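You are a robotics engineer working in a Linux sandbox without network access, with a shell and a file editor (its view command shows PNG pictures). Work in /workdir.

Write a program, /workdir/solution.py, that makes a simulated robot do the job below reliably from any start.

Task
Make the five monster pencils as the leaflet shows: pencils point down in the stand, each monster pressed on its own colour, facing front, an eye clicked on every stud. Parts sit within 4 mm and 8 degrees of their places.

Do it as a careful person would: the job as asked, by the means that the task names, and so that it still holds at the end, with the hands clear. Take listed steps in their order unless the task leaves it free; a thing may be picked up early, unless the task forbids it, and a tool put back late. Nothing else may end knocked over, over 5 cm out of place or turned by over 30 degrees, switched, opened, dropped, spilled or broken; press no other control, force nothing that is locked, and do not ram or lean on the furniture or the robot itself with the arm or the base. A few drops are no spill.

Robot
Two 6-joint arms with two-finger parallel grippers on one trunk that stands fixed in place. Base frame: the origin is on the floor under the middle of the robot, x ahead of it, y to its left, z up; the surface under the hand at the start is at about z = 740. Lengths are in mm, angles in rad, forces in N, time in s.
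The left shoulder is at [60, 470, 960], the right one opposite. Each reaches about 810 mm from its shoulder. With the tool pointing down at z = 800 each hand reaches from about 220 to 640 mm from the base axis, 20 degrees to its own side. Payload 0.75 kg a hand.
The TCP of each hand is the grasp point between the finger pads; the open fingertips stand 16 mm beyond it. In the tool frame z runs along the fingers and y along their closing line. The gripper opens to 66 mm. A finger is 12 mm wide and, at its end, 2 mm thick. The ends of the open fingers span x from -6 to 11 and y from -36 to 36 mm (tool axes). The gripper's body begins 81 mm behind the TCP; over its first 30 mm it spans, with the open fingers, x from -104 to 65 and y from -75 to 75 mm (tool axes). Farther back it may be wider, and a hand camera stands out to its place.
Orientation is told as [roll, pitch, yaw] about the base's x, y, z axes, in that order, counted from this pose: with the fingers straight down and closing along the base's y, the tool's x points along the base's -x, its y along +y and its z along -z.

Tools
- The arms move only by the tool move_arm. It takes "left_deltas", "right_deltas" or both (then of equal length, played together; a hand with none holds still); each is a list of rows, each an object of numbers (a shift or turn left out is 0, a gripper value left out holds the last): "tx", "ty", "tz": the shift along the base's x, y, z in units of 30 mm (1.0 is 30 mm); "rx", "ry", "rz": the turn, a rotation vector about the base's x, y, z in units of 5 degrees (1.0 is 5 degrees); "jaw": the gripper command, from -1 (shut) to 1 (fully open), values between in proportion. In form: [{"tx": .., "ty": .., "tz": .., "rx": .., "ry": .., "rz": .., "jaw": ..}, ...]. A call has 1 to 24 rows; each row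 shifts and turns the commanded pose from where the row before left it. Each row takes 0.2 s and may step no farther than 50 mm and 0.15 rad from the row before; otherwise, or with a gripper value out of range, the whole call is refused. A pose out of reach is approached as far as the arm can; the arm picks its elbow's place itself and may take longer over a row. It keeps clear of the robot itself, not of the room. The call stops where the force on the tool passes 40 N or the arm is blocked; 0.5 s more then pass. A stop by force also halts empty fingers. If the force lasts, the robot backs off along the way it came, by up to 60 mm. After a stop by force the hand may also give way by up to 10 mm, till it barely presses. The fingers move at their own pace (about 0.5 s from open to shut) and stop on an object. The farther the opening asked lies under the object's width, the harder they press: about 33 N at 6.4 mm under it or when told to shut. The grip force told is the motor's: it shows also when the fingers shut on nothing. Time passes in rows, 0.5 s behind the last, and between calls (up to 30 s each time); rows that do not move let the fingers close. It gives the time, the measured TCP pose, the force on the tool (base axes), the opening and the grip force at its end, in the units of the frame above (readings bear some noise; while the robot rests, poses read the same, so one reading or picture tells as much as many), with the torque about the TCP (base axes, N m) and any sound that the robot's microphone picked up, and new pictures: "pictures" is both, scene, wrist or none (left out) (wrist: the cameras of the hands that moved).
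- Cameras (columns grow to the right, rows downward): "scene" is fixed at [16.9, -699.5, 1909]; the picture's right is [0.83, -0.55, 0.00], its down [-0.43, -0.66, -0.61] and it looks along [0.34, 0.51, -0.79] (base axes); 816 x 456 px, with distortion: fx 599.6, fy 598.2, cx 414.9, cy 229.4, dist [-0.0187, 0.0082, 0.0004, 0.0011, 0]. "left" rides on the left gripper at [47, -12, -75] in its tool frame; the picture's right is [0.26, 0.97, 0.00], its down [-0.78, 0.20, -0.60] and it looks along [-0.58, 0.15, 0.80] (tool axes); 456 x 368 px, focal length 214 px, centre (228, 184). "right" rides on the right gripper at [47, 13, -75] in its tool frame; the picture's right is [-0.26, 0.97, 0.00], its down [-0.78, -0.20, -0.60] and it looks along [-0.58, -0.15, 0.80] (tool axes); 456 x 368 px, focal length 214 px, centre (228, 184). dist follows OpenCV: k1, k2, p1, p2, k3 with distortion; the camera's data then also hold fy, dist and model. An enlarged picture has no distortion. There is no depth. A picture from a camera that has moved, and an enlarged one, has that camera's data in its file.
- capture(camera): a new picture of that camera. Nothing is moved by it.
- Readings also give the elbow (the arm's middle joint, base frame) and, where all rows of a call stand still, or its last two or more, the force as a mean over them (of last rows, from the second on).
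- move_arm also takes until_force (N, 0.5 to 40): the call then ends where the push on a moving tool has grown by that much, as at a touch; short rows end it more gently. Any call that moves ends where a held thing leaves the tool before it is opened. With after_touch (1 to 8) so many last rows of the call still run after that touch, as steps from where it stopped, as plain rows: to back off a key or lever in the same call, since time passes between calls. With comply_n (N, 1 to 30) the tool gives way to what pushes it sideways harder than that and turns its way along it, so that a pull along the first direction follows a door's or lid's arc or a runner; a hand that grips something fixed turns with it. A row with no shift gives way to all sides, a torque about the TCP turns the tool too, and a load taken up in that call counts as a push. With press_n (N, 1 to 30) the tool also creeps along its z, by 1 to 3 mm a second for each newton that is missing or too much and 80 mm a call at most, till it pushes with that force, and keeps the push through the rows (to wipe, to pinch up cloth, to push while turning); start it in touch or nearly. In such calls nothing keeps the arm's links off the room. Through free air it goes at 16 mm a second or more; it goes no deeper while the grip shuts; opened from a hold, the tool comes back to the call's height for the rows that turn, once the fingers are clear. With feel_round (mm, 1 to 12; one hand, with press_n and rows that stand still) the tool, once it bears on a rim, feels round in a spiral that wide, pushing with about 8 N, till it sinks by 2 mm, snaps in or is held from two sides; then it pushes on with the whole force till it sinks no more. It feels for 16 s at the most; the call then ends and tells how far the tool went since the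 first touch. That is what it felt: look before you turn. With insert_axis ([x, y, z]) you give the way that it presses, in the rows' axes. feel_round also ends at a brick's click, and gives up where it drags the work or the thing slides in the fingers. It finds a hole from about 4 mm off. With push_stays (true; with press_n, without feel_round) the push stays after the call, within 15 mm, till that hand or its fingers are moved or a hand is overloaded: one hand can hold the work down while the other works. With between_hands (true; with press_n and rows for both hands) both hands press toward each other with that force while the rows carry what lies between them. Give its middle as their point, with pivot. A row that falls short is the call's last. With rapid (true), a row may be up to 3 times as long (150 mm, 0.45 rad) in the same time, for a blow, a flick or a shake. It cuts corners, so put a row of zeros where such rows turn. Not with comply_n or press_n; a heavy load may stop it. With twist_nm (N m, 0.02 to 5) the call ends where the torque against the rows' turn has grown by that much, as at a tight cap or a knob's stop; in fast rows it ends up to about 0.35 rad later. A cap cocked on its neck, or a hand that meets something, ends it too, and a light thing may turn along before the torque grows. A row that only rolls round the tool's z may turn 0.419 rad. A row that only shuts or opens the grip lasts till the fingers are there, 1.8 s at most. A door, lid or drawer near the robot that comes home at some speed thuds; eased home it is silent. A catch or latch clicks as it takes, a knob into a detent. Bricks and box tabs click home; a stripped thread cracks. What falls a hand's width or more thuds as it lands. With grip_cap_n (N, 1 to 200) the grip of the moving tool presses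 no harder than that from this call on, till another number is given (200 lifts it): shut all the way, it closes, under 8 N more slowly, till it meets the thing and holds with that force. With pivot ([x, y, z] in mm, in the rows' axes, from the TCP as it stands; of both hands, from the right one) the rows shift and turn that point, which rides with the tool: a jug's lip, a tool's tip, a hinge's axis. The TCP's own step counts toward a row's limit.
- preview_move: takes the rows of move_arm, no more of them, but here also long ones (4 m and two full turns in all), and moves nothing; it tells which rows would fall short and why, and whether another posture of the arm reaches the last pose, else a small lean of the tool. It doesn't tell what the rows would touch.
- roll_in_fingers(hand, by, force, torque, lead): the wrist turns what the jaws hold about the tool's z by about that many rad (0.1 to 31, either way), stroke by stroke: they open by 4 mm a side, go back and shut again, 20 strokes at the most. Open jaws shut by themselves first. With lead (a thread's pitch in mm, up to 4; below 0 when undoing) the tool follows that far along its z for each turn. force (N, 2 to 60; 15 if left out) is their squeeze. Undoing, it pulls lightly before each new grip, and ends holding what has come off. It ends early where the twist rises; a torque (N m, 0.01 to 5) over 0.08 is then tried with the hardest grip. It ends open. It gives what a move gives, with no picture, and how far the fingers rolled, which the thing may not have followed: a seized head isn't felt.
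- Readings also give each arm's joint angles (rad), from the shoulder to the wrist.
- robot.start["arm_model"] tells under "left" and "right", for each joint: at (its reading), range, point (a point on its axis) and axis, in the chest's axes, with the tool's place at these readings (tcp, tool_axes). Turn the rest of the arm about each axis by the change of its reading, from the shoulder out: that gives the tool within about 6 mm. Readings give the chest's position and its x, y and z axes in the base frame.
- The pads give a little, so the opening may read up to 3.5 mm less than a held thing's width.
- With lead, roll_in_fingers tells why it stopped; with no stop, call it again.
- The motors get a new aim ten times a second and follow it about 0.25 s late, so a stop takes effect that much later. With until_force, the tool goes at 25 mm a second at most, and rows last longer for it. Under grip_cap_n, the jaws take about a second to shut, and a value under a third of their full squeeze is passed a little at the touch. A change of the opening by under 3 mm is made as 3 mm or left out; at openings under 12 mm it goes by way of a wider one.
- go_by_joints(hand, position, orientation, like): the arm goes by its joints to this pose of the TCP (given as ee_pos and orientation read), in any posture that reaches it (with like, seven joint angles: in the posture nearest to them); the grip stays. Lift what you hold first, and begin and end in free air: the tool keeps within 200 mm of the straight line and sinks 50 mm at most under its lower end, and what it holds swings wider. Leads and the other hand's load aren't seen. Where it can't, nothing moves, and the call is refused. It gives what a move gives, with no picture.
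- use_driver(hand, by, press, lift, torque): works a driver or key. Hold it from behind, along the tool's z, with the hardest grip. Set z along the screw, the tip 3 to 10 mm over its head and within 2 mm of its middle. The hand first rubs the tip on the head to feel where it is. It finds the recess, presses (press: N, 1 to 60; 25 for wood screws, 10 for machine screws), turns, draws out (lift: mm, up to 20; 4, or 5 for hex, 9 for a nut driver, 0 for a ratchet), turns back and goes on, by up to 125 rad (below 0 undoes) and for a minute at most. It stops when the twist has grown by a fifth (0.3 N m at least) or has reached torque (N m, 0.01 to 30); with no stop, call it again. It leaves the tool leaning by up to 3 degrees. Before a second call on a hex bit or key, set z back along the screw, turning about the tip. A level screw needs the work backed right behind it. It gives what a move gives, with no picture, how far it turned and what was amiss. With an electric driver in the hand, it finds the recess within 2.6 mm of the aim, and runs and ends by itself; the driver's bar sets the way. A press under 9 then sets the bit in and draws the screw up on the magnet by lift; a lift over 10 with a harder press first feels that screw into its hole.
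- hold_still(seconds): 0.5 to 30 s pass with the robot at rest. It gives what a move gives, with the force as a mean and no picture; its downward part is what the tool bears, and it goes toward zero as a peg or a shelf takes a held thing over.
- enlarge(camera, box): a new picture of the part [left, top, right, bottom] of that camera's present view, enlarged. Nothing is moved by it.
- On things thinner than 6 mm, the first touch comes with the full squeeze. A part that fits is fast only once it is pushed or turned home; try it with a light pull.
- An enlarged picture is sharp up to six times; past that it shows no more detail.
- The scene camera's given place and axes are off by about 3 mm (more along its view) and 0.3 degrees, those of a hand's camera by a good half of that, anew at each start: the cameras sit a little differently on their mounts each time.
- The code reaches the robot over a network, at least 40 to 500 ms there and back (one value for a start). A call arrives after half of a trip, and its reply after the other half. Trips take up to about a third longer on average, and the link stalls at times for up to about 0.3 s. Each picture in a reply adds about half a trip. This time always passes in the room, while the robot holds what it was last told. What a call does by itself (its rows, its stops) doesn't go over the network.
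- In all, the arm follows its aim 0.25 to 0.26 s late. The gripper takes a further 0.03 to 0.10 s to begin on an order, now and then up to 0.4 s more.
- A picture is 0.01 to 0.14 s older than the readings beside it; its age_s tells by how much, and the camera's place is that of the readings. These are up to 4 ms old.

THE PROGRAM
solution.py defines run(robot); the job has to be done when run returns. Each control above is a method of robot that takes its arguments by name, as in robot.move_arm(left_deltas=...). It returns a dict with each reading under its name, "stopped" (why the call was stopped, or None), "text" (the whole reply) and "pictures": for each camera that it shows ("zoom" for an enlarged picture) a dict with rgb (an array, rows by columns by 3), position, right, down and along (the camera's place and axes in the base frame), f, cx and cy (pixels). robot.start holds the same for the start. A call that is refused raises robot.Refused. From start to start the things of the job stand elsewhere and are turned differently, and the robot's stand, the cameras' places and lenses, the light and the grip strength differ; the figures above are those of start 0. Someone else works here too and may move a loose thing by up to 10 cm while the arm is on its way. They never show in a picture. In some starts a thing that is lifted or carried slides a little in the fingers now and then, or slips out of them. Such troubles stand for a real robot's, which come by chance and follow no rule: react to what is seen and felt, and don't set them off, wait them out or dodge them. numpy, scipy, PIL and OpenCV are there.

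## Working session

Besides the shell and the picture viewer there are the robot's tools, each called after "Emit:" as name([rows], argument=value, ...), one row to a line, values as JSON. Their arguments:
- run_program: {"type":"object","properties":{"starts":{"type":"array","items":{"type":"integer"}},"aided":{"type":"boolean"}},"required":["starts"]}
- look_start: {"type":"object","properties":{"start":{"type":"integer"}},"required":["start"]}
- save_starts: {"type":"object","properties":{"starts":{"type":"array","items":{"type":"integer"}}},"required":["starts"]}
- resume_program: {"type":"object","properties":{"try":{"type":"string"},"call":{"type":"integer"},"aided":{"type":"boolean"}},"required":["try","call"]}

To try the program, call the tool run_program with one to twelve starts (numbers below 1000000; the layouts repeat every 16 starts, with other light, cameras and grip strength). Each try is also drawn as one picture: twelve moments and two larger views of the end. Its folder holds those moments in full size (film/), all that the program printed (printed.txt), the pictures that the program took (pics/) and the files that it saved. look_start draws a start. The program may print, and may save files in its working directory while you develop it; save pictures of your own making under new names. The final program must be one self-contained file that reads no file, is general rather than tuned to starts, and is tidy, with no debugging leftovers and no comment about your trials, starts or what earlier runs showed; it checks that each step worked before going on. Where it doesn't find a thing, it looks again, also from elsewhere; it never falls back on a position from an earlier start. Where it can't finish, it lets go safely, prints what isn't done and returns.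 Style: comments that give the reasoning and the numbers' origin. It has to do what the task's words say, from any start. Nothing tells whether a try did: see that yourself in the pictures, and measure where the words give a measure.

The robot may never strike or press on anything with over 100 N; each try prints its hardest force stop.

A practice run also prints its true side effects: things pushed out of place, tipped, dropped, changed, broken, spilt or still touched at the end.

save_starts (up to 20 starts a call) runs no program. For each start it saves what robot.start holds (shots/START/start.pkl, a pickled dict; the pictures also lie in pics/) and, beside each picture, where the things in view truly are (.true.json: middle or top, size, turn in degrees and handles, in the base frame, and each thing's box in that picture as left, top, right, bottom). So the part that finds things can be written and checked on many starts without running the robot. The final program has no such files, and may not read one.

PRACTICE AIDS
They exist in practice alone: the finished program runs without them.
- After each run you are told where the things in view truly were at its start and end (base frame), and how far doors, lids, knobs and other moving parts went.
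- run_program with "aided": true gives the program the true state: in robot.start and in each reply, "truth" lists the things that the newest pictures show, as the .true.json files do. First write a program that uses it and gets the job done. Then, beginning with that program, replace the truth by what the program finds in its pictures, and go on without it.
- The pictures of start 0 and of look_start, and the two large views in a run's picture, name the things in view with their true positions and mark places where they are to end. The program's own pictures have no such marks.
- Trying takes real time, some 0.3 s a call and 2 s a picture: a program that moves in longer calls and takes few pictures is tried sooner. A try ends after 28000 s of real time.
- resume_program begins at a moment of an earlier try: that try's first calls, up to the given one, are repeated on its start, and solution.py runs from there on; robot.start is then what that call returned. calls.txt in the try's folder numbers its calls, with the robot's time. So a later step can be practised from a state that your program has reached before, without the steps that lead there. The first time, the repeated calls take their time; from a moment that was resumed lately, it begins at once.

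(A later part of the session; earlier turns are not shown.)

Emit:
run_program(starts=[240,242,244,245,247,251], aided=true)

```text
start 240: the program ran to its end; ended at 2065 s after 734 calls; force stops 0; side effects: none; picture: runs/046_start240/film.png
truly, at the start (base frame, mm): class pencil middle [507.0, 347.0, 767.0], turned -90.0 degrees; class pencil middle [507.0, 233.0, 767.0], turned -90.0 degrees; class pencil middle [507.0, 385.0, 767.0], turned -90.0 degrees; class pencil middle [507.0, 309.0, 767.0], turned -90.0 degrees; class pencil middle [507.0, 271.0, 767.0], turned -90.0 degrees; knitted monster middle [530.0, -242.0, 792.0], turned -81.0 degrees; snap-on eye middle [442.0, -101.0, 758.0], turned -98.0 degrees; knitted monster middle [615.0, -205.0, 792.0], turned -90.0 degrees; snap-on eye middle [432.0, -171.0, 758.0], turned -107.0 degrees; snap-on eye middle [432.0, -223.0, 758.0], turned -126.0 degrees; knitted monster middle [530.0, -317.0, 792.0], turned -93.0 degrees; snap-on eye middle [432.0, -276.0, 758.0], turned -97.0 degrees; snap-on eye middle [377.0, -145.0, 758.0], turned -126.0 degrees; knitted monster middle [615.0, -355.0, 792.0], turned -104.0 degrees; snap-on eye middle [377.0, -199.0, 758.0], turned -50.0 degrees; knitted monster middle [615.0, -280.0, 792.0], turned -85.0 degrees
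truly, at the end (base frame, mm): class pencil middle [507.0, 347.0, 767.0], turned -90.0 degrees; class pencil middle [507.0, 233.0, 767.0], turned -90.0 degrees; class pencil middle [522.0, 19.0, 842.0], turned -89.0 degrees; class pencil middle [507.0, 309.0, 767.0], turned -90.0 degrees; class pencil middle [507.0, 271.0, 767.0], turned -90.0 degrees; knitted monster middle [529.0, -242.0, 792.0], turned -81.0 degrees; snap-on eye middle [517.0, 27.0, 961.0], turned -90.0 degrees; knitted monster middle [614.0, -205.0, 792.0], turned -90.0 degrees; snap-on eye middle [431.0, -171.0, 758.0], turned -107.0 degrees; snap-on eye middle [517.0, 5.0, 961.0], turned -90.0 degrees; knitted monster middle [519.0, 16.0, 929.0], turned -91.0 degrees; snap-on eye middle [431.0, -276.0, 758.0], turned -97.0 degrees; snap-on eye middle [377.0, -145.0, 758.0], turned -126.0 degrees; knitted monster middle [614.0, -355.0, 792.0], turned -104.0 degrees; snap-on eye middle [377.0, -198.0, 758.0], turned -50.0 degrees; knitted monster middle [614.0, -280.0, 792.0], turned -85.0 degrees

start 242: the program ran to its end; ended at 1986 s after 729 calls; force stops 0; side effects: none; picture: runs/046_start242/film.png
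truly, at the start (base frame, mm): class pencil middle [457.0, 397.0, 767.0], turned -90.0 degrees; class pencil middle [457.0, 283.0, 767.0], turned -90.0 degrees; class pencil middle [457.0, 435.0, 767.0], turned -90.0 degrees; class pencil middle [457.0, 359.0, 767.0], turned -90.0 degrees; class pencil middle [457.0, 321.0, 767.0], turned -90.0 degrees; knitted monster middle [480.0, -192.0, 792.0], turned -81.0 degrees; snap-on eye middle [382.0, -70.0, 758.0], turned -65.0 degrees; knitted monster middle [565.0, -155.0, 792.0], turned -90.0 degrees; snap-on eye middle [382.0, -122.0, 758.0], turned -107.0 degrees; snap-on eye middle [382.0, -173.0, 758.0], turned -126.0 degrees; knitted monster middle [480.0, -267.0, 792.0], turned -93.0 degrees; snap-on eye middle [382.0, -226.0, 758.0], turned -97.0 degrees; snap-on eye middle [311.0, -95.0, 758.0], turned -150.0 degrees; knitted monster middle [565.0, -305.0, 792.0], turned -104.0 degrees; snap-on eye middle [327.0, -149.0, 758.0], turned -50.0 degrees; knitted monster middle [565.0, -230.0, 792.0], turned -85.0 degrees
truly, at the end (base frame, mm): class pencil middle [458.0, 397.0, 767.0], turned -90.0 degrees; class pencil middle [458.0, 283.0, 767.0], turned -90.0 degrees; class pencil middle [458.0, 435.0, 767.0], turned -90.0 degrees; class pencil middle [480.0, 4.0, 842.0], turned -90.0 degrees; class pencil middle [458.0, 321.0, 767.0], turned -90.0 degrees; knitted monster middle [480.0, -192.0, 792.0], turned -81.0 degrees; snap-on eye middle [478.0, 7.0, 961.0], turned -89.0 degrees; knitted monster middle [565.0, -155.0, 792.0], turned -90.0 degrees; snap-on eye middle [382.0, -122.0, 758.0], turned -107.0 degrees; snap-on eye middle [382.0, -173.0, 758.0], turned -126.0 degrees; knitted monster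 middle [480.0, -267.0, 792.0], turned -94.0 degrees; snap-on eye middle [382.0, -226.0, 758.0], turned -97.0 degrees; snap-on eye middle [311.0, -95.0, 758.0], turned -150.0 degrees; knitted monster middle [479.0, 6.0, 929.0], turned -89.0 degrees; snap-on eye middle [327.0, -149.0, 758.0], turned -50.0 degrees; knitted monster middle [565.0, -230.0, 792.0], turned -85.0 degrees
Trouble the blue monster has slid in the fingers
Trouble the blue monster is not as it should be

start 244: the program ran to its end; ended at 2375 s after 716 calls; force stops 0; side effects: none; picture: runs/046_start244/film.png
truly, at the start (base frame, mm): class pencil middle [407.0, 497.0, 767.0], turned -90.0 degrees; class pencil middle [407.0, 383.0, 767.0], turned -90.0 degrees; class pencil middle [407.0, 535.0, 767.0], turned -90.0 degrees; class pencil middle [407.0, 459.0, 767.0], turned -90.0 degrees; class pencil middle [407.0, 421.0, 767.0], turned -90.0 degrees; knitted monster middle [430.0, -92.0, 792.0], turned -81.0 degrees; snap-on eye middle [332.0, 30.0, 758.0], turned -65.0 degrees; knitted monster middle [515.0, -55.0, 792.0], turned -90.0 degrees; snap-on eye middle [332.0, -22.0, 758.0], turned -107.0 degrees; snap-on eye middle [336.0, -62.0, 758.0], turned -25.0 degrees; knitted monster middle [430.0, -167.0, 792.0], turned -93.0 degrees; snap-on eye middle [348.0, -141.0, 758.0], turned 70.0 degrees; snap-on eye middle [277.0, 5.0, 758.0], turned -126.0 degrees; knitted monster middle [515.0, -205.0, 792.0], turned -104.0 degrees; snap-on eye middle [277.0, -49.0, 758.0], turned -50.0 degrees; knitted monster middle [515.0, -130.0, 792.0], turned -85.0 degrees
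truly, at the end (base frame, mm): class pencil middle [408.0, 497.0, 767.0], turned -90.0 degrees; class pencil middle [408.0, 383.0, 767.0], turned -90.0 degrees; class pencil middle [426.0, 172.0, 842.0], turned -121.0 degrees; class pencil middle [408.0, 459.0, 767.0], turned -90.0 degrees; class pencil middle [408.0, 421.0, 767.0], turned -90.0 degrees; knitted monster middle [430.0, -92.0, 792.0], turned -81.0 degrees; snap-on eye middle [428.0, 185.0, 961.0], turned -90.0 degrees; knitted monster middle [515.0, -55.0, 792.0], turned -90.0 degrees; snap-on eye middle [427.0, 164.0, 961.0], turned -89.0 degrees; knitted monster middle [428.0, 174.0, 929.0], turned -92.0 degrees; knitted monster middle [515.0, -205.0, 792.0], turned -104.0 degrees; snap-on eye middle [277.0, -49.0, 758.0], turned -50.0 degrees; knitted monster middle [515.0, -130.0, 792.0], turned -85.0 degrees; snap-on eye middle [291.0, -103.0, 758.0], turned 130.0 degrees; snap-on eye middle [277.0, -152.0, 758.0], turned -95.0 degrees; red jumper middle [433.0, -499.0, 767.0], its own corners (two of the hem, then the upper outer ends) [[442.0, -406.0, 745.0], [485.0, -611.0, 742.0], [422.0, -520.0, 741.0], [410.0, -507.0, 741.0]], the middle of its top edge [505.0, -524.0, 742.0], 15% lying open

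start 245: the program ran to its end; ended at 2044 s after 658 calls; force stops 0; side effects: none; picture: runs/046_start245/film.png
truly, at the start (base frame, mm): class pencil middle [507.0, 397.0, 767.0], turned -90.0 degrees; class pencil middle [507.0, 283.0, 767.0], turned -90.0 degrees; class pencil middle [507.0, 435.0, 767.0], turned -90.0 degrees; class pencil middle [507.0, 359.0, 767.0], turned -90.0 degrees; class pencil middle [507.0, 321.0, 767.0], turned -90.0 degrees; knitted monster middle [530.0, -192.0, 792.0], turned -81.0 degrees; snap-on eye middle [419.0, -55.0, 758.0], turned 112.0 degrees; knitted monster middle [615.0, -155.0, 792.0], turned -90.0 degrees; snap-on eye middle [432.0, -121.0, 758.0], turned -107.0 degrees; snap-on eye middle [432.0, -173.0, 758.0], turned -126.0 degrees; knitted monster middle [530.0, -267.0, 792.0], turned -93.0 degrees; snap-on eye middle [432.0, -226.0, 758.0], turned -97.0 degrees; snap-on eye middle [377.0, -95.0, 758.0], turned -126.0 degrees; knitted monster middle [615.0, -305.0, 792.0], turned -104.0 degrees; snap-on eye middle [377.0, -149.0, 758.0], turned -50.0 degrees; knitted monster middle [615.0, -230.0, 792.0], turned -85.0 degrees
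truly, at the end (base frame, mm): class pencil middle [507.0, 397.0, 767.0], turned -90.0 degrees; class pencil middle [508.0, 283.0, 767.0], turned -90.0 degrees; class pencil middle [507.0, 435.0, 767.0], turned -90.0 degrees; class pencil middle [507.0, 359.0, 767.0], turned -90.0 degrees; class pencil middle [524.0, -63.0, 842.0], turned -119.0 degrees; knitted monster middle [531.0, -192.0, 792.0], turned -81.0 degrees; snap-on eye middle [420.0, -56.0, 758.0], turned 112.0 degrees; knitted monster middle [615.0, -155.0, 792.0], turned -89.0 degrees; snap-on eye middle [476.0, -157.0, 758.0], turned -102.0 degrees; snap-on eye middle [520.0, -74.0, 961.0], turned -89.0 degrees; knitted monster middle [531.0, -267.0, 792.0], turned -93.0 degrees; snap-on eye middle [432.0, -226.0, 758.0], turned -97.0 degrees; snap-on eye middle [377.0, -95.0, 758.0], turned -126.0 degrees; knitted monster middle [616.0, -305.0, 792.0], turned -103.0 degrees; snap-on eye middle [521.0, -52.0, 961.0], turned -96.0 degrees; knitted monster middle [522.0, -63.0, 929.0], turned -93.0 degrees

start 247: the program ran to its end; ended at 1720 s after 630 calls; force stops 0; side effects: none; picture: runs/046_start247/film.png
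truly, at the start (base frame, mm): class pencil middle [407.0, 347.0, 767.0], turned -90.0 degrees; class pencil middle [407.0, 233.0, 767.0], turned -90.0 degrees; class pencil middle [407.0, 385.0, 767.0], turned -90.0 degrees; class pencil middle [407.0, 309.0, 767.0], turned -90.0 degrees; class pencil middle [407.0, 271.0, 767.0], turned -90.0 degrees; knitted monster middle [430.0, -242.0, 792.0], turned -81.0 degrees; snap-on eye middle [332.0, -108.0, 758.0], turned 106.0 degrees; knitted monster middle [515.0, -205.0, 792.0], turned -90.0 degrees; snap-on eye middle [332.0, -172.0, 758.0], turned -107.0 degrees; snap-on eye middle [332.0, -223.0, 758.0], turned -126.0 degrees; knitted monster middle [430.0, -317.0, 792.0], turned -93.0 degrees; snap-on eye middle [336.0, -295.0, 758.0], turned -109.0 degrees; snap-on eye middle [277.0, -145.0, 758.0], turned -126.0 degrees; knitted monster middle [515.0, -355.0, 792.0], turned -104.0 degrees; snap-on eye middle [277.0, -199.0, 758.0], turned -50.0 degrees; knitted monster middle [515.0, -280.0, 792.0], turned -85.0 degrees
truly, at the end (base frame, mm): class pencil middle [407.0, 347.0, 767.0], turned -90.0 degrees; class pencil middle [407.0, 233.0, 767.0], turned -90.0 degrees; class pencil middle [427.0, 21.0, 842.0], turned -89.0 degrees; class pencil middle [407.0, 309.0, 767.0], turned -90.0 degrees; class pencil middle [407.0, 271.0, 767.0], turned -90.0 degrees; knitted monster middle [429.0, -242.0, 792.0], turned -81.0 degrees; snap-on eye middle [332.0, -107.0, 758.0], turned 105.0 degrees; knitted monster middle [514.0, -205.0, 792.0], turned -90.0 degrees; snap-on eye middle [431.0, 32.0, 961.0], turned -90.0 degrees; snap-on eye middle [431.0, 11.0, 961.0], turned -88.0 degrees; knitted monster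 middle [431.0, 21.0, 929.0], turned -90.0 degrees; snap-on eye middle [335.0, -295.0, 758.0], turned -109.0 degrees; snap-on eye middle [277.0, -145.0, 758.0], turned -126.0 degrees; knitted monster middle [514.0, -355.0, 792.0], turned -104.0 degrees; snap-on eye middle [277.0, -199.0, 758.0], turned -50.0 degrees; knitted monster middle [514.0, -280.0, 792.0], turned -85.0 degrees

start 251: the program ran to its end; ended at 1899 s after 707 calls; force stops 0; side effects: none; picture: runs/046_start251/film.png
truly, at the start (base frame, mm): class pencil middle [507.0, 447.0, 767.0], turned -90.0 degrees; class pencil middle [507.0, 333.0, 767.0], turned -90.0 degrees; class pencil middle [507.0, 485.0, 767.0], turned -90.0 degrees; class pencil middle [507.0, 409.0, 767.0], turned -90.0 degrees; class pencil middle [507.0, 371.0, 767.0], turned -90.0 degrees; knitted monster middle [530.0, -142.0, 792.0], turned -81.0 degrees; snap-on eye middle [432.0, -20.0, 758.0], turned -65.0 degrees; knitted monster middle [615.0, -105.0, 792.0], turned -90.0 degrees; snap-on eye middle [432.0, -72.0, 758.0], turned -107.0 degrees; snap-on eye middle [432.0, -123.0, 758.0], turned -126.0 degrees; knitted monster middle [530.0, -217.0, 792.0], turned -93.0 degrees; snap-on eye middle [422.0, -188.0, 758.0], turned 51.0 degrees; snap-on eye middle [377.0, -45.0, 758.0], turned -126.0 degrees; knitted monster middle [615.0, -255.0, 792.0], turned -104.0 degrees; snap-on eye middle [361.0, -98.0, 758.0], turned 159.0 degrees; knitted monster middle [615.0, -180.0, 792.0], turned -85.0 degrees
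truly, at the end (base frame, mm): class pencil middle [507.0, 447.0, 767.0], turned -90.0 degrees; class pencil middle [527.0, 187.0, 842.0], turned -90.0 degrees; class pencil middle [507.0, 485.0, 767.0], turned -90.0 degrees; class pencil middle [507.0, 409.0, 767.0], turned -90.0 degrees; class pencil middle [507.0, 371.0, 767.0], turned -90.0 degrees; knitted monster middle [530.0, -142.0, 792.0], turned -81.0 degrees; snap-on eye middle [527.0, 198.0, 961.0], turned -97.0 degrees; knitted monster middle [528.0, 187.0, 929.0], turned -90.0 degrees; snap-on eye middle [432.0, -72.0, 758.0], turned -107.0 degrees; snap-on eye middle [432.0, -123.0, 758.0], turned -126.0 degrees; knitted monster middle [530.0, -217.0, 792.0], turned -93.0 degrees; snap-on eye middle [422.0, -188.0, 758.0], turned 51.0 degrees; snap-on eye middle [527.0, 177.0, 961.0], turned -92.0 degrees; knitted monster middle [615.0, -255.0, 792.0], turned -104.0 degrees; snap-on eye middle [361.0, -98.0, 758.0], turned 159.0 degrees; knitted monster middle [615.0, -180.0, 792.0], turned -85.0 degrees
```

```bash
cd /workdir && for r in runs/046_start*; do echo "#### $r"; grep -E "^== |LEAN|WATCH|TIPPED|HOLE|TROUBLE|    turn |costs|CRASH" $r/o.txt | awk '/straighten/{p=1} p' | cut -c1-170; done
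```

```text
#### runs/046_start240
== straighten orange monster time 860.6
   LEAN [-3.2 -1.4] M [-8.2 -3.6] ([517.0, 16.0, 929.0], 7.0, 3)
   costs 2.42
    turn [11.4  5.  -0. ] [-1.  -1.9 -0.4] [-0.2  0.7  0.5] [-10.9   6.1   1. ]
== watch orange monster time 983.7
WATCH 992.9 ([527.0, 17.0, 929.0], 0.0, 1) ([526.0, 19.0, 842.0], 1.0, 1)
WATCH 992.9 ([527.0, 17.0, 929.0], 0.0, 1) ([526.0, 19.0, 842.0], 1.0, 1)
== check_finished orange monster time 992.9
   LEAN [ 0.6 -1.2] M [ 1.8 -3.7] ([527.0, 17.0, 929.0], 0.0, 1)
   costs 2.86
== watch orange monster time 1070.7
WATCH 1078.1 ([527.0, 17.0, 929.0], 0.0, 1) ([526.0, 19.0, 842.0], 1.0, 1)
WATCH 1078.1 ([527.0, 17.0, 929.0], 0.0, 1) ([526.0, 19.0, 842.0], 1.0, 1)
== tip_over orange monster time 1078.1
   LEAN [ 0.6 -1.2] M [ 1.8 -3.8] ([527.0, 17.0, 929.0], 0.0, 1)
TIPPED [-0.7  0.7  0. ]
== straighten orange monster time 1177.3
   LEAN [-3.8 -0.6] M [-9.5 -1.4] ([515.0, 18.0, 929.0], 0.0, 4)
   costs 2.52
    turn [13.  2. -0.] [-0.4 -2.1  1.8] [-0.2  0.1  0.3] [-12.9   6.9  -1. ]
== watch orange monster time 1297.0
WATCH 1307.5 ([527.0, 17.0, 929.0], 1.0, 2) ([526.0, 19.0, 842.0], 3.0, 1)
WATCH 1307.5 ([527.0, 17.0, 929.0], 1.0, 2) ([526.0, 19.0, 842.0], 3.0, 1)
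== check_finished orange monster time 1307.5
   LEAN [ 0.7 -1.4] M [ 2.  -4.1] ([527.0, 17.0, 929.0], 1.0, 2)
   costs 2.56
    turn [0. 0. 0.] [-0.1  0.6 -0. ] [0.1 0.2 0.5] [-13.1   9.1   0. ]
   LEAN [ 2.7 -1.7] M [ 6.9 -4.4] ([531.0, 16.0, 929.0], -2.0, 3)
   costs 2.96
    turn [-9.8  6.3 -0. ] [ 1.7 -0.8 -0.1] [-0.2  0.   0. ] [  9.8 -12.7  -0.7]
   costs 3.16
== watch orange monster time 1520.9
WATCH 1524.1 ([531.0, 17.0, 929.0], -1.0, 3) ([527.0, 19.0, 842.0], 1.0, 3)
WATCH 1524.1 ([531.0, 17.0, 929.0], -1.0, 3) ([527.0, 19.0, 842.0], 1.0, 3)
== tip_over orange monster time 1524.1
   LEAN [ 2.4 -1.2] M [ 6.3 -3.3] ([531.0, 17.0, 929.0], -1.0, 3)
TIPPED [-0.4  0.9  0. ]
== straighten orange monster time 1739.7
   LEAN [-2.9  2.3] M [-7.2  5.7] ([517.0, 25.0, 929.0], -2.0, 3)
   costs 2.58
    turn [ 9.9 -7.8 -0. ] [-0.4 -0.4  0.2] [-0.2  0.3  0.6] [-15.1  10.8   1. ]
== watch orange monster time 1849.2
WATCH 1863.4 ([520.0, 18.0, 929.0], 4.0, 2) ([523.0, 19.0, 842.0], 6.0, 2)
WATCH 1863.4 ([520.0, 18.0, 929.0], 4.0, 2) ([523.0, 19.0, 842.0], 6.0, 2)
== check_finished orange monster time 1863.4
   LEAN [-1.5 -0.9] M [-4.3 -2.5] ([520.0, 18.0, 929.0], 4.0, 2)
   costs 2.48
    turn [0. 0. 0.] [-0.2  0.6  0.1] [0.3 0.2 0.4] [-12.1   7.6   0.2]
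   LEAN [-2.  -1.5] M [-5.2 -4. ] ([519.0, 16.0, 929.0], -1.0, 2)
   costs 2.49
== watch orange monster time 2039.0
WATCH 2052.3 ([519.0, 16.0, 929.0], -1.0, 2) ([522.0, 19.0, 842.0], 1.0, 2)
WATCH 2052.3 ([519.0, 16.0, 929.0], -1.0, 2) ([522.0, 19.0, 842.0], 1.0, 2)
HOLE [522.   23.  801.5] orange
#### runs/046_start242
== straighten blue monster time 1006.8
   LEAN [-4.4  1. ] M [-10.8   2.6] ([465.0, 6.0, 929.0], 0.0, 4)
   costs 1.89
    turn [14.2 -3.4 -0. ] [-1.8  1.7  0.2] [-0.1  0.6 -0.4] [-14.3  -8.5  -0.2]
== watch blue monster time 1110.7
WATCH 1119.5 ([475.0, 2.0, 929.0], 2.0, 1) ([475.0, 3.0, 842.0], 1.0, 1)
WATCH 1119.5 ([475.0, 2.0, 929.0], 2.0, 1) ([475.0, 3.0, 842.0], 1.0, 1)
== check_finished blue monster time 1119.5
   LEAN [-0.9 -0.5] M [-2.9 -1.6] ([475.0, 2.0, 929.0], 2.0, 1)
   costs 2.01
== watch blue monster time 1189.1
WATCH 1205.7 ([475.0, 2.0, 929.0], 2.0, 1) ([475.0, 3.0, 842.0], 1.0, 1)
WATCH 1205.7 ([475.0, 2.0, 929.0], 2.0, 1) ([475.0, 3.0, 842.0], 1.0, 1)
== tip_over blue monster time 1205.7
   LEAN [-0.9 -0.4] M [-2.9 -1.5] ([475.0, 2.0, 929.0], 2.0, 1)
TIPPED [0. 1. 0.]
== straighten blue monster time 1304.7
   LEAN [-0.3 -1.5] M [-1.  -4.5] ([475.0, 0.0, 929.0], 0.0, 2)
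   costs 1.99
== watch blue monster time 1365.0
WATCH 1372.4 ([475.0, 0.0, 929.0], 0.0, 2) ([475.0, 2.0, 842.0], -1.0, 2)
WATCH 1372.4 ([475.0, 0.0, 929.0], 0.0, 2) ([475.0, 2.0, 842.0], -1.0, 2)
== check_finished blue monster time 1372.4
   LEAN [-0.6 -1.7] M [-1.8 -4.7] ([475.0, 0.0, 929.0], 0.0, 2)
   costs 2.02
== watch blue monster time 1445.5
WATCH 1454.6 ([475.0, 0.0, 929.0], 0.0, 2) ([475.0, 2.0, 842.0], -1.0, 2)
WATCH 1454.6 ([475.0, 0.0, 929.0], 0.0, 2) ([475.0, 2.0, 842.0], -1.0, 2)
== tip_over blue monster time 1454.6
   LEAN [-0.6 -1.6] M [-1.7 -4.5] ([475.0, 0.0, 929.0], 0.0, 2)
TIPPED [-0.1  1.   0. ]
== straighten blue monster time 1664.3
TROUBLE the blue monster is not as it should be
== straighten blue monster time 1760.7
   LEAN [-2.9 -1.9] M [-7.3 -4.7] ([469.0, -1.0, 929.0], 0.0, 3)
   costs 1.94
    turn [10.2  6.6 -0. ] [-1.7  1.4  0.1] [ 0.4  0.6 -0.2] [-15.1  -9.9   0.4]
== watch blue monster time 1880.6
WATCH 1893.9 ([479.0, 6.0, 929.0], 1.0, 1) ([480.0, 4.0, 842.0], 0.0, 1)
WATCH 1893.9 ([479.0, 6.0, 929.0], 1.0, 1) ([480.0, 4.0, 842.0], 0.0, 1)
== check_finished blue monster time 1893.9
   LEAN [-0.3  1.2] M [-1.   3.8] ([479.0, 6.0, 929.0], 1.0, 1)
   costs 2.01
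== watch blue monster time 1964.4
WATCH 1972.3 ([479.0, 6.0, 929.0], 1.0, 1) ([480.0, 4.0, 842.0], 0.0, 1)
WATCH 1972.3 ([479.0, 6.0, 929.0], 1.0, 1) ([480.0, 4.0, 842.0], 0.0, 1)
HOLE [478.   1. 803.] blue
#### runs/046_start244
== straighten orange monster time 1241.0
   LEAN [-1.1 -4.4] M [ -2.6 -10.7] ([423.0, 160.0, 929.0], -1.0, 4)
   costs 1.33
    turn [ 3.5 14.1 -0. ] [-0.4 -2.4  1.2] [-0.7  0.4  0.4] [ 0.8 -2.2  4.3]
== watch orange monster time 1373.2
WATCH 1384.7 ([428.0, 174.0, 929.0], -2.0, 2) ([426.0, 172.0, 842.0], -31.0, 2)
WATCH 1384.7 ([428.0, 174.0, 929.0], -2.0, 2) ([426.0, 172.0, 842.0], -31.0, 2)
== check_finished orange monster time 1384.7
   LEAN [0.4 1.1] M [1.2 3.5] ([428.0, 174.0, 929.0], -2.0, 2)
   costs 1.33
== watch orange monster time 1482.2
WATCH 1493.7 ([428.0, 174.0, 929.0], -2.0, 2) ([426.0, 172.0, 842.0], -31.0, 2)
WATCH 1493.7 ([428.0, 174.0, 929.0], -2.0, 2) ([426.0, 172.0, 842.0], -31.0, 2)
== tip_over orange monster time 1493.7
   LEAN [0.4 1.1] M [1.4 3.5] ([428.0, 174.0, 929.0], -2.0, 2)
TIPPED [-0.5  0.8  0. ]
== straighten orange monster time 1625.9
   LEAN [-2.   4.1] M [-4.9 10. ] ([422.0, 180.0, 929.0], -1.0, 4)
   costs 1.34
    turn [  6.5 -13.2  -0. ] [-0.9  1.6  0.3] [0.1 0.3 0.4] [-9.9  5.4  0.1]
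== watch orange monster time 1749.5
WATCH 1759.3 ([424.0, 166.0, 929.0], -2.0, 1) ([425.0, 168.0, 842.0], -32.0, 1)
WATCH 1759.3 ([424.0, 166.0, 929.0], -2.0, 1) ([425.0, 168.0, 842.0], -32.0, 1)
== check_finished orange monster time 1759.3
   LEAN [-0.8 -1.5] M [-2.2 -4.3] ([424.0, 166.0, 929.0], -2.0, 1)
   costs 1.33
== watch orange monster time 1857.3
WATCH 1869.5 ([424.0, 166.0, 929.0], -2.0, 1) ([425.0, 168.0, 842.0], -32.0, 1)
WATCH 1869.5 ([424.0, 166.0, 929.0], -2.0, 1) ([425.0, 168.0, 842.0], -32.0, 1)
== tip_over orange monster time 1869.5
   LEAN [-0.7 -1.6] M [-2.  -4.7] ([424.0, 166.0, 929.0], -2.0, 1)
TIPPED [-0.7 -0.7  0. ]
== straighten orange monster time 2121.6
   LEAN [-2.5 -4.4] M [ -6.1 -10.7] ([420.0, 160.0, 929.0], -1.0, 5)
   costs 1.34
    turn [ 7.9 13.8 -0. ] [-1.7 -2.3  0.4] [-0.   0.1  0.2] [-9.2  2.4  1. ]
== watch orange monster time 2244.7
WATCH 2255.5 ([428.0, 174.0, 929.0], -2.0, 2) ([426.0, 172.0, 842.0], -31.0, 2)
WATCH 2255.5 ([428.0, 174.0, 929.0], -2.0, 2) ([426.0, 172.0, 842.0], -31.0, 2)
== check_finished orange monster time 2255.5
   LEAN [0.4 1.1] M [1.4 3.5] ([428.0, 174.0, 929.0], -2.0, 2)
   costs 1.33
== watch orange monster time 2351.6
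WATCH 2363.7 ([428.0, 174.0, 929.0], -2.0, 2) ([426.0, 172.0, 842.0], -31.0, 2)
WATCH 2363.7 ([428.0, 174.0, 929.0], -2.0, 2) ([426.0, 172.0, 842.0], -31.0, 2)
HOLE [426. 173. 807.] orange
#### runs/046_start245
== straighten red monster time 1049.9
   LEAN [-0.   3.2] M [-0.1  8.2] ([524.0, -53.0, 929.0], -5.0, 4)
   costs 1.91
    turn [  0.2 -11.7  -0. ] [-0.9  1.6  0.7] [ 0.1  0.2 -0.6] [1.3 2.6 3.8]
== watch red monster time 1152.1
WATCH 1161.7 ([522.0, -57.0, 929.0], -2.0, 2) ([524.0, -60.0, 842.0], -28.0, 2)
WATCH 1161.7 ([522.0, -57.0, 929.0], -2.0, 2) ([524.0, -60.0, 842.0], -28.0, 2)
== check_finished red monster time 1161.7
   LEAN [-0.9  1.6] M [-2.6  4.6] ([522.0, -57.0, 929.0], -2.0, 2)
   costs 1.94
== watch red monster time 1235.2
WATCH 1249.6 ([522.0, -57.0, 929.0], -2.0, 2) ([524.0, -60.0, 842.0], -28.0, 2)
WATCH 1249.6 ([522.0, -57.0, 929.0], -2.0, 2) ([524.0, -60.0, 842.0], -28.0, 2)
== tip_over red monster time 1249.6
   LEAN [-1.   1.6] M [-2.9  4.6] ([522.0, -57.0, 929.0], -2.0, 2)
TIPPED [ 0.1 -1.   0. ]
== straighten red monster time 1364.8
   LEAN [ 1.3 -4.5] M [  3.1 -10.9] ([527.0, -72.0, 929.0], -5.0, 4)
   costs 1.94
    turn [-4.  14.3 -0. ] [ 2.5 -2.   0.8] [-0.2 -0.  -0.1] [-11.5  -7.2   0.2]
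== watch red monster time 1488.1
WATCH 1497.5 ([529.0, -59.0, 929.0], -1.0, 2) ([527.0, -60.0, 842.0], -27.0, 2)
WATCH 1497.5 ([529.0, -59.0, 929.0], -1.0, 2) ([527.0, -60.0, 842.0], -27.0, 2)
== check_finished red monster time 1497.5
   LEAN [1.6 0.8] M [4.5 2.2] ([529.0, -59.0, 929.0], -1.0, 2)
   costs 2.04
== watch red monster time 1573.9
WATCH 1584.3 ([529.0, -59.0, 929.0], -1.0, 2) ([527.0, -60.0, 842.0], -27.0, 2)
WATCH 1584.3 ([529.0, -59.0, 929.0], -1.0, 2) ([527.0, -60.0, 842.0], -27.0, 2)
== tip_over red monster time 1584.3
   LEAN [1.6 0.8] M [4.6 2.2] ([529.0, -59.0, 929.0], -1.0, 2)
TIPPED [0.9 0.5 0. ]
== straighten red monster time 1815.7
   LEAN [-1.3  3.6] M [-3.2  9. ] ([521.0, -52.0, 929.0], -6.0, 4)
   costs 1.85
    turn [  4.4 -12.3  -0. ] [-0.8  1.6  0.5] [ 0.2  0.5 -0.4] [-7.2 -3.2  1.5]
== watch red monster time 1931.5
WATCH 1940.5 ([522.0, -63.0, 929.0], -3.0, 1) ([524.0, -63.0, 842.0], -29.0, 1)
WATCH 1940.5 ([522.0, -63.0, 929.0], -3.0, 1) ([524.0, -63.0, 842.0], -29.0, 1)
== check_finished red monster time 1940.5
   LEAN [-0.7 -0.5] M [-2.6 -1.8] ([522.0, -63.0, 929.0], -3.0, 1)
   costs 1.98
== watch red monster time 2020.7
WATCH 2031.2 ([522.0, -63.0, 929.0], -3.0, 1) ([524.0, -63.0, 842.0], -29.0, 1)
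WATCH 2031.2 ([522.0, -63.0, 929.0], -3.0, 1) ([524.0, -63.0, 842.0], -29.0, 1)
HOLE [520. -61. 800.] red
#### runs/046_start247
== straighten orange monster time 824.7
   LEAN [3.7 0.7] M [9.2 1.7] ([433.0, 21.0, 929.0], -5.0, 4)
   costs 1.32
    turn [-12.7  -2.3  -0. ] [2.6 0.5 0.3] [ 0.2 -0.3  0.1] [ 9.2  9.5 -1. ]
== watch orange monster time 924.5
WATCH 935.5 ([431.0, 16.0, 929.0], 2.0, 3) ([427.0, 19.0, 842.0], 3.0, 3)
WATCH 935.5 ([431.0, 16.0, 929.0], 2.0, 3) ([427.0, 19.0, 842.0], 3.0, 3)
== check_finished orange monster time 935.5
   LEAN [ 2.2 -1.4] M [ 5.8 -3.8] ([431.0, 16.0, 929.0], 2.0, 3)
   costs 1.19
== watch orange monster time 1003.8
WATCH 1008.0 ([431.0, 16.0, 929.0], 2.0, 3) ([427.0, 19.0, 842.0], 3.0, 3)
WATCH 1008.0 ([431.0, 16.0, 929.0], 2.0, 3) ([427.0, 19.0, 842.0], 3.0, 3)
== tip_over orange monster time 1008.0
   LEAN [ 2.1 -1.4] M [ 5.7 -3.7] ([431.0, 16.0, 929.0], 2.0, 3)
TIPPED [ 0.7 -0.7  0. ]
== straighten orange monster time 1105.1
   LEAN [4.2 1.7] M [10.3  4.2] ([435.0, 24.0, 929.0], 0.0, 4)
   costs 1.26
    turn [-13.5  -5.6  -0. ] [2.  0.5 0.7] [-0.3 -0.3 -0.5] [11.8 -8.9 -0.4]
== watch orange monster time 1200.2
WATCH 1210.4 ([431.0, 18.0, 929.0], 0.0, 3) ([427.0, 19.0, 842.0], 1.0, 3)
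WATCH 1210.4 ([431.0, 18.0, 929.0], 0.0, 3) ([427.0, 19.0, 842.0], 1.0, 3)
== check_finished orange monster time 1210.4
   LEAN [ 2.5 -0.7] M [ 6.5 -1.8] ([431.0, 18.0, 929.0], 0.0, 3)
   costs 1.22
== watch orange monster time 1286.3
WATCH 1292.4 ([431.0, 18.0, 929.0], 0.0, 3) ([427.0, 19.0, 842.0], 1.0, 3)
WATCH 1292.4 ([431.0, 18.0, 929.0], 0.0, 3) ([427.0, 19.0, 842.0], 1.0, 3)
== tip_over orange monster time 1292.4
   LEAN [ 2.5 -0.7] M [ 6.7 -1.9] ([431.0, 18.0, 929.0], 0.0, 3)
TIPPED [-0.  1.  0.]
== straighten orange monster time 1515.6
   LEAN [3.4 0. ] M [8.7 0. ] ([433.0, 20.0, 929.0], -2.0, 3)
   costs 1.27
    turn [-12.2  -0.   -0. ] [2.4 1.5 0.8] [-0.1 -0.   0.1] [ 9.7 -7.1 -0.4]
== watch orange monster time 1613.1
WATCH 1623.1 ([431.0, 21.0, 929.0], 0.0, 3) ([427.0, 21.0, 842.0], 1.0, 3)
WATCH 1623.1 ([431.0, 21.0, 929.0], 0.0, 3) ([427.0, 21.0, 842.0], 1.0, 3)
== check_finished orange monster time 1623.1
   LEAN [2.6 0.5] M [6.8 1.3] ([431.0, 21.0, 929.0], 0.0, 3)
   costs 1.23
== watch orange monster time 1703.1
WATCH 1709.7 ([431.0, 21.0, 929.0], 0.0, 3) ([427.0, 21.0, 842.0], 1.0, 3)
WATCH 1709.7 ([431.0, 21.0, 929.0], 0.0, 3) ([427.0, 21.0, 842.0], 1.0, 3)
HOLE [424.   23.  803.5] orange
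#### runs/046_start251
== straighten purple monster time 909.9
   LEAN [ 3.6 -1.4] M [ 9.  -3.6] ([535.0, 182.0, 929.0], -2.0, 4)
   costs 1.44
    turn [-12.2   4.8  -0. ] [ 1.9 -0.2  0.7] [ 0.1 -0.6 -0.3] [14.3 -4.4  0. ]
== watch purple monster time 1008.2
WATCH 1022.1 ([533.0, 188.0, 929.0], 1.0, 3) ([528.0, 187.0, 842.0], 1.0, 3)
WATCH 1022.1 ([533.0, 188.0, 929.0], 1.0, 3) ([528.0, 187.0, 842.0], 1.0, 3)
== check_finished purple monster time 1022.1
   LEAN [2.7 0.8] M [7.  2.2] ([533.0, 188.0, 929.0], 1.0, 3)
   costs 1.32
    turn [-10.4  -3.3  -0. ] [ 2.1  1.1 -0.3] [ 0.2 -0.7 -0. ] [13.  -3.3 -0.5]
   LEAN [2.2 1. ] M [6.  2.7] ([532.0, 189.0, 929.0], 0.0, 3)
   costs 1.33
== watch purple monster time 1198.8
WATCH 1207.8 ([532.0, 189.0, 929.0], 0.0, 3) ([528.0, 187.0, 842.0], 1.0, 3)
WATCH 1207.8 ([532.0, 189.0, 929.0], 0.0, 3) ([528.0, 187.0, 842.0], 1.0, 3)
== tip_over purple monster time 1207.8
   LEAN [2.2 1. ] M [6.  2.7] ([532.0, 189.0, 929.0], 0.0, 3)
TIPPED [-0.9  0.4  0. ]
== straighten purple monster time 1299.9
   LEAN [-4.   2.1] M [-9.7  5. ] ([517.0, 191.0, 929.0], 0.0, 4)
   costs 1.31
    turn [12.8 -6.6 -0. ] [-0.9 -0.9  0.3] [-0.1  0.6  0.1] [-14.3   5.   -0.2]
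== watch purple monster time 1398.6
WATCH 1407.2 ([528.0, 183.0, 929.0], -1.0, 1) ([527.0, 185.0, 842.0], -1.0, 1)
WATCH 1407.2 ([528.0, 183.0, 929.0], -1.0, 1) ([527.0, 185.0, 842.0], -1.0, 1)
== check_finished purple monster time 1407.2
   LEAN [ 0.2 -0.9] M [ 0.7 -3.2] ([528.0, 183.0, 929.0], -1.0, 1)
   costs 1.32
== watch purple monster time 1480.5
WATCH 1489.1 ([528.0, 183.0, 929.0], -1.0, 1) ([527.0, 185.0, 842.0], -1.0, 1)
WATCH 1489.1 ([528.0, 183.0, 929.0], -1.0, 1) ([527.0, 185.0, 842.0], -1.0, 1)
== tip_over purple monster time 1489.1
   LEAN [ 0.2 -0.8] M [ 0.6 -2.9] ([528.0, 183.0, 929.0], -1.0, 1)
TIPPED [-1.  -0.2  0. ]
== straighten purple monster time 1703.9
   LEAN [-4.6 -1.3] M [-11.1  -3.2] ([515.0, 183.0, 929.0], 1.0, 4)
   costs 1.29
    turn [14.5  4.1 -0. ] [-1.5 -2.2  0.3] [-0.3  0.8  0. ] [-13.    4.2   1.9]
== watch purple monster time 1799.5
WATCH 1812.0 ([528.0, 187.0, 929.0], 0.0, 1) ([527.0, 187.0, 842.0], 0.0, 1)
WATCH 1812.0 ([528.0, 187.0, 929.0], 0.0, 1) ([527.0, 187.0, 842.0], 0.0, 1)
== check_finished purple monster time 1812.0
   LEAN [0.1 0.6] M [0.3 2.4] ([528.0, 187.0, 929.0], 0.0, 1)
   costs 1.31
== watch purple monster time 1879.3
WATCH 1889.4 ([528.0, 187.0, 929.0], 0.0, 1) ([527.0, 187.0, 842.0], 0.0, 1)
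WATCH 1889.4 ([528.0, 187.0, 929.0], 0.0, 1) ([527.0, 187.0, 842.0], 0.0, 1)
HOLE [528. 185. 807.] purple
```

```bash
cd /workdir && free -m; cat /sys/fs/cgroup/memory.max /sys/fs/cgroup/memory.current /sys/fs/cgroup/memory.peak 2>/dev/null; df -h /tmp /workdir | cat; for r in runs/045_start*; do tail -1 $r/calls.txt | cut -c1-60; done; for r in runs/046_start245 runs/046_start251; do grep -E "has eye|   left " $r/o.txt | sed 's/.*(\[/([/' | tr '\n' ' ' | cut -c1-700; echo; done; grep -B12 "not as it should" runs/046_start242/o.txt | grep -E "monster \[|face" | cut -c1-250; cat src/i_survey.py | head -130
```

```text
               total        used        free      shared  buff/cache   available
Mem:            3984         394        3448          13         405        3590
Swap:              0           0           0
Filesystem      Size  Used Avail Use% Mounted on
/dev/vda        252G   13G   69G  16% /
/dev/vda        252G   13G   69G  16% /
1901 4473.7 s move_arm
1984 4461.3 s move_arm
1728 3691.7 s move_arm
1751 4047.6 s move_arm
2252 4993.3 s move_arm
1795 4030.0 s move_arm
([521.0, -43.0, 960.0], -5.0, 3) ([522.0, -62.0, 961.0], -2.0, 4) ([524.0, -40.0, 960.0], -9.0, 4) ([522.0, -62.0, 961.0], -2.0, 4) ([521.0, -45.0, 961.0], -5.0, 2) ([520.0, -66.0, 961.0], 1.0, 2) ([521.0, -45.0, 961.0], -5.0, 2) ([520.0, -66.0, 961.0], 1.0, 2) ([527.0, -63.0, 961.0], -8.0, 4) ([526.0, -85.0, 960.0], -1.0, 4) ([529.0, -47.0, 961.0], -5.0, 2) ([528.0, -69.0, 961.0], 2.0, 2) ([529.0, -47.0, 961.0], -5.0, 2) ([528.0, -69.0, 961.0], 2.0, 2) ([521.0, -39.0, 960.0], -10.0, 4) ([518.0, -61.0, 961.0], -3.0, 4) ([521.0, -52.0, 961.0], -6.0, 1) ([520.0, -74.0, 961.0], 1.0, 1) 

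([531.0, 171.0, 961.0], -6.0, 3) ([536.0, 192.0, 961.0], -9.0, 4) ([535.0, 171.0, 960.0], -3.0, 4) ([536.0, 192.0, 961.0], -9.0, 4) ([534.0, 178.0, 961.0], -1.0, 3) ([534.0, 200.0, 961.0], -6.0, 3) ([533.0, 178.0, 961.0], -1.0, 3) ([532.0, 200.0, 961.0], -6.0, 3) ([533.0, 178.0, 961.0], -1.0, 3) ([532.0, 200.0, 961.0], -6.0, 3) ([514.0, 181.0, 961.0], -1.0, 4) ([514.0, 203.0, 960.0], -7.0, 4) ([527.0, 172.0, 961.0], -2.0, 1) ([527.0, 193.0, 961.0], -7.0, 1) ([527.0, 172.0, 961.0], -2.0, 1) ([527.0, 193.0, 961.0], -7.0, 1) ([512.0, 171.0, 960.0], 0.0, 4) ([511.0, 193.0, 961.0], -6.0, 4) ([527.0, 177.0, 961.0], -2.0, 1) ([527.0, 198.0, 961.0], -7.0, 1) 

  face left [476.4   4.1 950. ] 0.6
  face left [469.   -3.4 928. ] 0.53
   monster [469.2  -2.7 929.2] 0.76 pair -0.15 scores 0.42 0.16 0.48 miss 0.25 lean [ 0.  -1.3] ([469.0, -1.0, 929.0], 0.0, 3)
# ---------------------------------------------------------------- the survey

# Poses of the right hand (x, y, z, azimuth, tilt, roll); the left's are their mirror image, 100
# farther left, as the mat is. The first set looks down on the whole table. The second looks out
# from widely different postures, which the calibration needs.
OVERHEAD = [(x, y, 980, azimuth, -18, 0) for x, y, azimuth in (
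    (350, -400, 10), (350, -270, 10), (410, -205, -20), (330, -30, -20), (350, -75, 10), (290, -140, 40), (410, -205, 40))]
OUTWARD = [(370, -170, 930, 20, -10, 0), (330, -300, 1050, 35, 30, 0), (500, -300, 940, 55, 45, 0),
           (500, -80, 1000, 5, 45, 0), (420, 30, 920, -10, 55, 0), (370, -170, 910, 10, 65, 0),
           (450, -150, 1000, 20, 45, 70), (470, -170, 990, 20, 45, -70), (520, 70, 960, 35, 50, 0)]
TABLE = np.array([470., 65., 0.]), (250, 535)       # middle and half sizes of what the arms reach


def sweep(rig, poses):
    """Pictures with both hands, as (arm, reading, picture); from higher where things are in the way.

    Each further attempt looks from other places.
    """
    shift, shots = 35 * np.array([np.sin(3 * rig.failures), np.sin(4 * rig.failures), 0]), []
    for arm in rig.arms:
        rig.other(arm).park()
        for x, y, z, azimuth, tilt, roll in poses:
            places = shift + [x, y * arm.side + 50 * (1 - arm.side), z] + np.outer([0, 30, 60, 90], UP)
            q = arm.joints(places, tool(azimuth * arm.side, tilt, roll * arm.side))
            q = q[arm.clearance(q, arm.obstacles()) > 25]
            if len(q):
                arm.travel(q[0], hold=1, jaw=OPEN)
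                picture = arm.picture()
                shots.append((arm, arm.reading, picture))
    return shots


def views_of(shots):
    return [arm.view(picture, reading) for arm, reading, picture in shots]


def white_balance(arm, views):
    """The gains that make the mat grey. Under the hand it is the bluer half; wood is the other."""
    mat = Mosaic(views, np.array([440., 100 - 200 * arm.side, MAT]), (120, 200), 8)
    pixels = mat.rgb[mat.seen & (mat.value < 250)] + 1
    blue = pixels[:, 2] / pixels[:, 0]
    return 1 / np.median((pixels / pixels.mean(1, keepdims=True))[blue > np.median(blue)], 0)


def over_table(world, views, height, step):
    return Mosaic(views, TABLE[0] + (world.level + height) * UP, TABLE[1], step)


def locate_stand(world, views):
    """Find the stand; what stands in it goes along. Once monsters hide its holes, it is taken to stay."""
    holes, score = find_holes(over_table(world, views, STAND_HEIGHT, 2))
    log('  stand', holes[2], score)  #dev
    if score < 0.25 and not world.surveyed:
        raise Trouble('the stand is not to be seen')
    if score > 0.2:
        for part in *world.pencils.values(), *world.monsters.values():
            if part.placed:
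                part.move(part.place + holes[list(COLOURS).index(part.colour)] - world.hole(part.colour), part.axes)
        world.holes = holes


def locate_loose(world, views):
    """Find the parts on the table: in their rack, on their pegs or on the mat.

    A pencil that was let go in its hole but not yet seen there may have fallen, so it is looked for too.
    """
    sheets = [over_table(world, views, height, 2) for height in (PENCIL_HEIGHT, 4)]
    for pencil in (p for p in world.pencils.values() if not p.checked):
        place, way, score = max((find_pencil(sheet, pencil.colour) for sheet in sheets), key=lambda f: f[2])
        log('  found', pencil, place, way * 10, score)  #dev
        if score > 0.12:
            pencil.move(place, lying(way))
            pencil.placed = False
        elif not pencil.placed:
            raise Trouble('the %s is not to be seen' % pencil)
    sheet = over_table(world, views, PEG_HEIGHT + 5, 3)
    for monster in (m for m in world.monsters.values() if not m.placed):
        place, score = find_monster(sheet, monster.colour)
        log('  found', monster, place, score)  #dev
        if score < 0.4:
            raise Trouble('the %s is not to be seen' % monster)
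        peg = world.pegs.setdefault(monster.colour, place - 5 * UP)
        monster.known, monster.doubt = False, float(norm(place - peg) > 15)
        monster.move(np.r_[place[:2], world.level - SOCKET if monster.doubt else peg[2]], monster.axes)
    world.eyes = [eye for eye in world.eyes if eye.placed]
    sheet = over_table(world, views, EYE_HEIGHT + PUPIL[2], 1)
    allowed = 1. * (distance(sheet.grid, world.solids()[1:]) > 6)
    for blank in world.blanks:
        allowed[norm(sheet.grid - blank, axis=2) < 20] *= 0.6
    pupils = find_eyes(sheet, allowed, sum(len(studs_of(colour)) for colour in COLOURS) - len(world.eyes))
    world.plain_pupil = world.plain_pupil or pupils[0][1]
    for place, score in (pupil for pupil in pupils if pupil[1] > 0.09):
        world.eyes.append(Part('eye', 'white', place - PUPIL))
        world.eyes[-1].doubt = ramp(score / world.plain_pupil, 0.75, 0.4)
    log('  eyes', [(p[:2].round().tolist(), round(float(s), 2)) for p, s in pupils], find_eyes(sheet, allowed, len(pupils) + 1)[-1])  #dev


def first_survey(rig):
    """Calibrate, then find the stand, the fixtures and all parts."""
    world = rig.world = World()
    overhead = sweep(rig, OVERHEAD)
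    shots = overhead + sweep(rig, OUTWARD)
    marks = calibrate(rig, shots)
    for arm in rig.arms:
        arm.balance = arm.balance * white_balance(arm, views_of(shot for shot in overhead if shot[0] is arm))
    views = views_of(shots)
    pickle.dump([v.__dict__ for v in views], open('over.pkl', 'wb'))  #dev
    # The calibration leaves all heights off by a few mm alike: by as much as makes the pencils sharpest.
    rack, rises = over_table(world, views, PENCIL_HEIGHT, 2), np.arange(-8, 8.1, 0.5)
    middle = np.median([find_pencil(rack, colour)[0] for colour in COLOURS], 0)
    world.level += rises[np.argmax([Mosaic(views, middle + (rise + 0.7) * UP, 90, 1).agreement() for rise in rises])]
    locate_stand(world, views)
    world.fixtures.append(find_leaflet(marks))
    locate_loose(world, views)
    for pencil in world.pencils.values():       # the rack's two rails
        world.fixtures += [solid(pencil.place + pencil.axes @ [11, 0, along], (8, 22, 7), 0, pencil.axes)
                           for along in (-42, 48)]
    world.fixtures += [solid(peg - 20 * UP, (0, 0, 20), 4) for peg in world.pegs.values()]
    world.surveyed = True
    log('level', world.level)  #dev


def survey_again(rig):
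    views = views_of(sweep(rig, OVERHEAD))
    pickle.dump([v.__dict__ for v in views], open('over%d.pkl' % rig.calls, 'wb'))  #dev
    locate_stand(rig.world, views)
    locate_loose(rig.world, views)
```

```bash
cd /workdir; ls -l --time-style=+%T -tr runs/046_start240 | awk '{print $6,$7,$5}' | tr '\n' ';'; echo; ls -l --time-style=+%T -tr runs/045_start1077 | awk '{print $6,$7,$5}' | tr '\n' ';'; echo; ls -l --time-style=+%T -tr runs/045_start1077/pics | awk 'NR%40==2{print $6,$7}' | tr '\n' ';'; echo;  ls -l --time-style=+%T -tr runs/046_start240/pics | awk 'NR%20==2{print $6,$7}' | tr '\n' ';'; ls -l --time-style=+%T solution.py /tmp/final_045.py; ls -ld --time-style=+%T runs/04[456]*; cat dev/sv.py | head -30
```

```text
  ;00:00:00 film.png 1490844;00:00:00 calls.txt 15482;11:35:03 solution.py 132455;11:35:03 printed.txt 0;11:38:14 over.pkl 21489947;11:40:30 ck_87.pkl 8090;11:42:05 ck_138.pkl 8249;11:42:11 ck_141.pkl 8249;11:43:29 peeks.pkl 1349336;11:44:11 ck_215.pkl 8507;11:44:29 ck_222.pkl 8507;11:46:54 ck_289.pkl 8503;11:49:11 ck_358.pkl 8587;11:50:28 ck_401.pkl 8587;11:50:46 ck_405.pkl 8587;11:51:18 ck_418.pkl 8587;11:51:24 ck_422.pkl 8587;11:52:41 ck_462.pkl 8587;11:54:03 ck_506.pkl 8587;11:54:23 ck_510.pkl 8587;11:57:27 ck_581.pkl 8587;11:58:47 ck_584.pkl 8587;12:00:29 ck_624.pkl 8587;12:02:17 ck_665.pkl 8587;12:02:54 ck_670.pkl 8587;12:04:24 imprints.pkl 1948520;12:05:41 ck_719.pkl 8587;12:05:56 pics 12288;12:05:56 views.pkl 69442838;12:05:56 o.txt 39879;12:07:26 film 4096;
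  ;00:00:00 film.png 1464289;00:00:00 calls.txt 49960;10:09:07 solution.py 115743;11:11:28 pics 24576;11:11:38 printed.txt 191;11:18:01 film 4096;
00:00:00 994_zoom.png;00:00:00 828_zoom.png;00:00:00 692_zoom.png;00:00:00 529_zoom.png;00:00:00 331_right.png;00:00:00 2256_zoom.png;00:00:00 2137_zoom.png;00:00:00 204_right.png;00:00:00 1930_zoom.png;00:00:00 180_left.png;00:00:00 1716_right.png;00:00:00 1662_zoom.png;00:00:00 1515_zoom.png;00:00:00 1375_zoom.png;00:00:00 1227_zoom.png;00:00:00 1112_zoom.png;00:00:00 089_right.png;00:00:00 016_left.png;
00:00:00 794_zoom.png;00:00:00 751_zoom.png;00:00:00 707_zoom.png;00:00:00 655_zoom.png;00:00:00 612_zoom.png;00:00:00 573_zoom.png;00:00:00 523_zoom.png;00:00:00 475_zoom.png;00:00:00 433_zoom.png;00:00:00 367_zoom.png;00:00:00 317_zoom.png;00:00:00 265_zoom.png;00:00:00 188_zoom.png;00:00:00 107_right.png;00:00:00 069_left.png;00:00:00 033_right.png;00:00:00 000_scene.png;-rw-r--r-- 1 agent agent 115743 10:07:57 /tmp/final_045.py
-rw-r--r-- 1 agent agent 132455 11:25:56 solution.py
drwxr-xr-x 4 agent agent 4096 09:59:45 runs/044_start230
drwxr-xr-x 4 agent agent 4096 09:58:34 runs/044_start239
drwxr-xr-x 4 agent agent 4096 11:06:45 runs/045_start1008
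drwxr-xr-x 4 agent agent 4096 11:07:15 runs/045_start1025
drwxr-xr-x 4 agent agent 4096 10:59:07 runs/045_start1042
drwxr-xr-x 4 agent agent 4096 11:01:37 runs/045_start1060
drwxr-xr-x 4 agent agent 4096 11:18:02 runs/045_start1077
drwxr-xr-x 4 agent agent 4096 11:02:00 runs/045_start1095
drwxr-xr-x 4 agent agent 4096 12:07:26 runs/046_start240
drwxr-xr-x 4 agent agent 4096 12:04:42 runs/046_start242
drwxr-xr-x 4 agent agent 4096 12:12:46 runs/046_start244
drwxr-xr-x 4 agent agent 4096 12:06:37 runs/046_start245
drwxr-xr-x 4 agent agent 4096 12:00:39 runs/046_start247
drwxr-xr-x 4 agent agent 4096 12:05:21 runs/046_start251
import sys,pickle; sys.path.insert(0,'/workdir/dev')
from u import *
def load(run):
    L=[]
    with open(f'/workdir/runs/{run}/views.pkl','rb') as f:
        while 1:
            try: L.append(pickle.load(f))
            except EOFError: break
    return L
if __name__=='__main__':
    L=load(sys.argv[1]); n=int(sys.argv[2]); sc=float(sys.argv[3]); idx=eval('np.r_['+sys.argv[4]+']') if len(sys.argv)>4 else [v['n'] for v in L]
    ims=[]
    for v in L:
        if v['n'] in idx:
            im=cv2.resize(np.ascontiguousarray(v['rgb'][::-1,::-1,::-1]),None,fx=sc,fy=sc,interpolation=cv2.INTER_AREA); cv2.putText(im,f"{v['n']} c{v['call']} {v['tag']}",(3,14),0,.45,(0,255,255),1); ims.append(im)
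    cv2.imwrite('/tmp/a.png',grid(ims,n))
```

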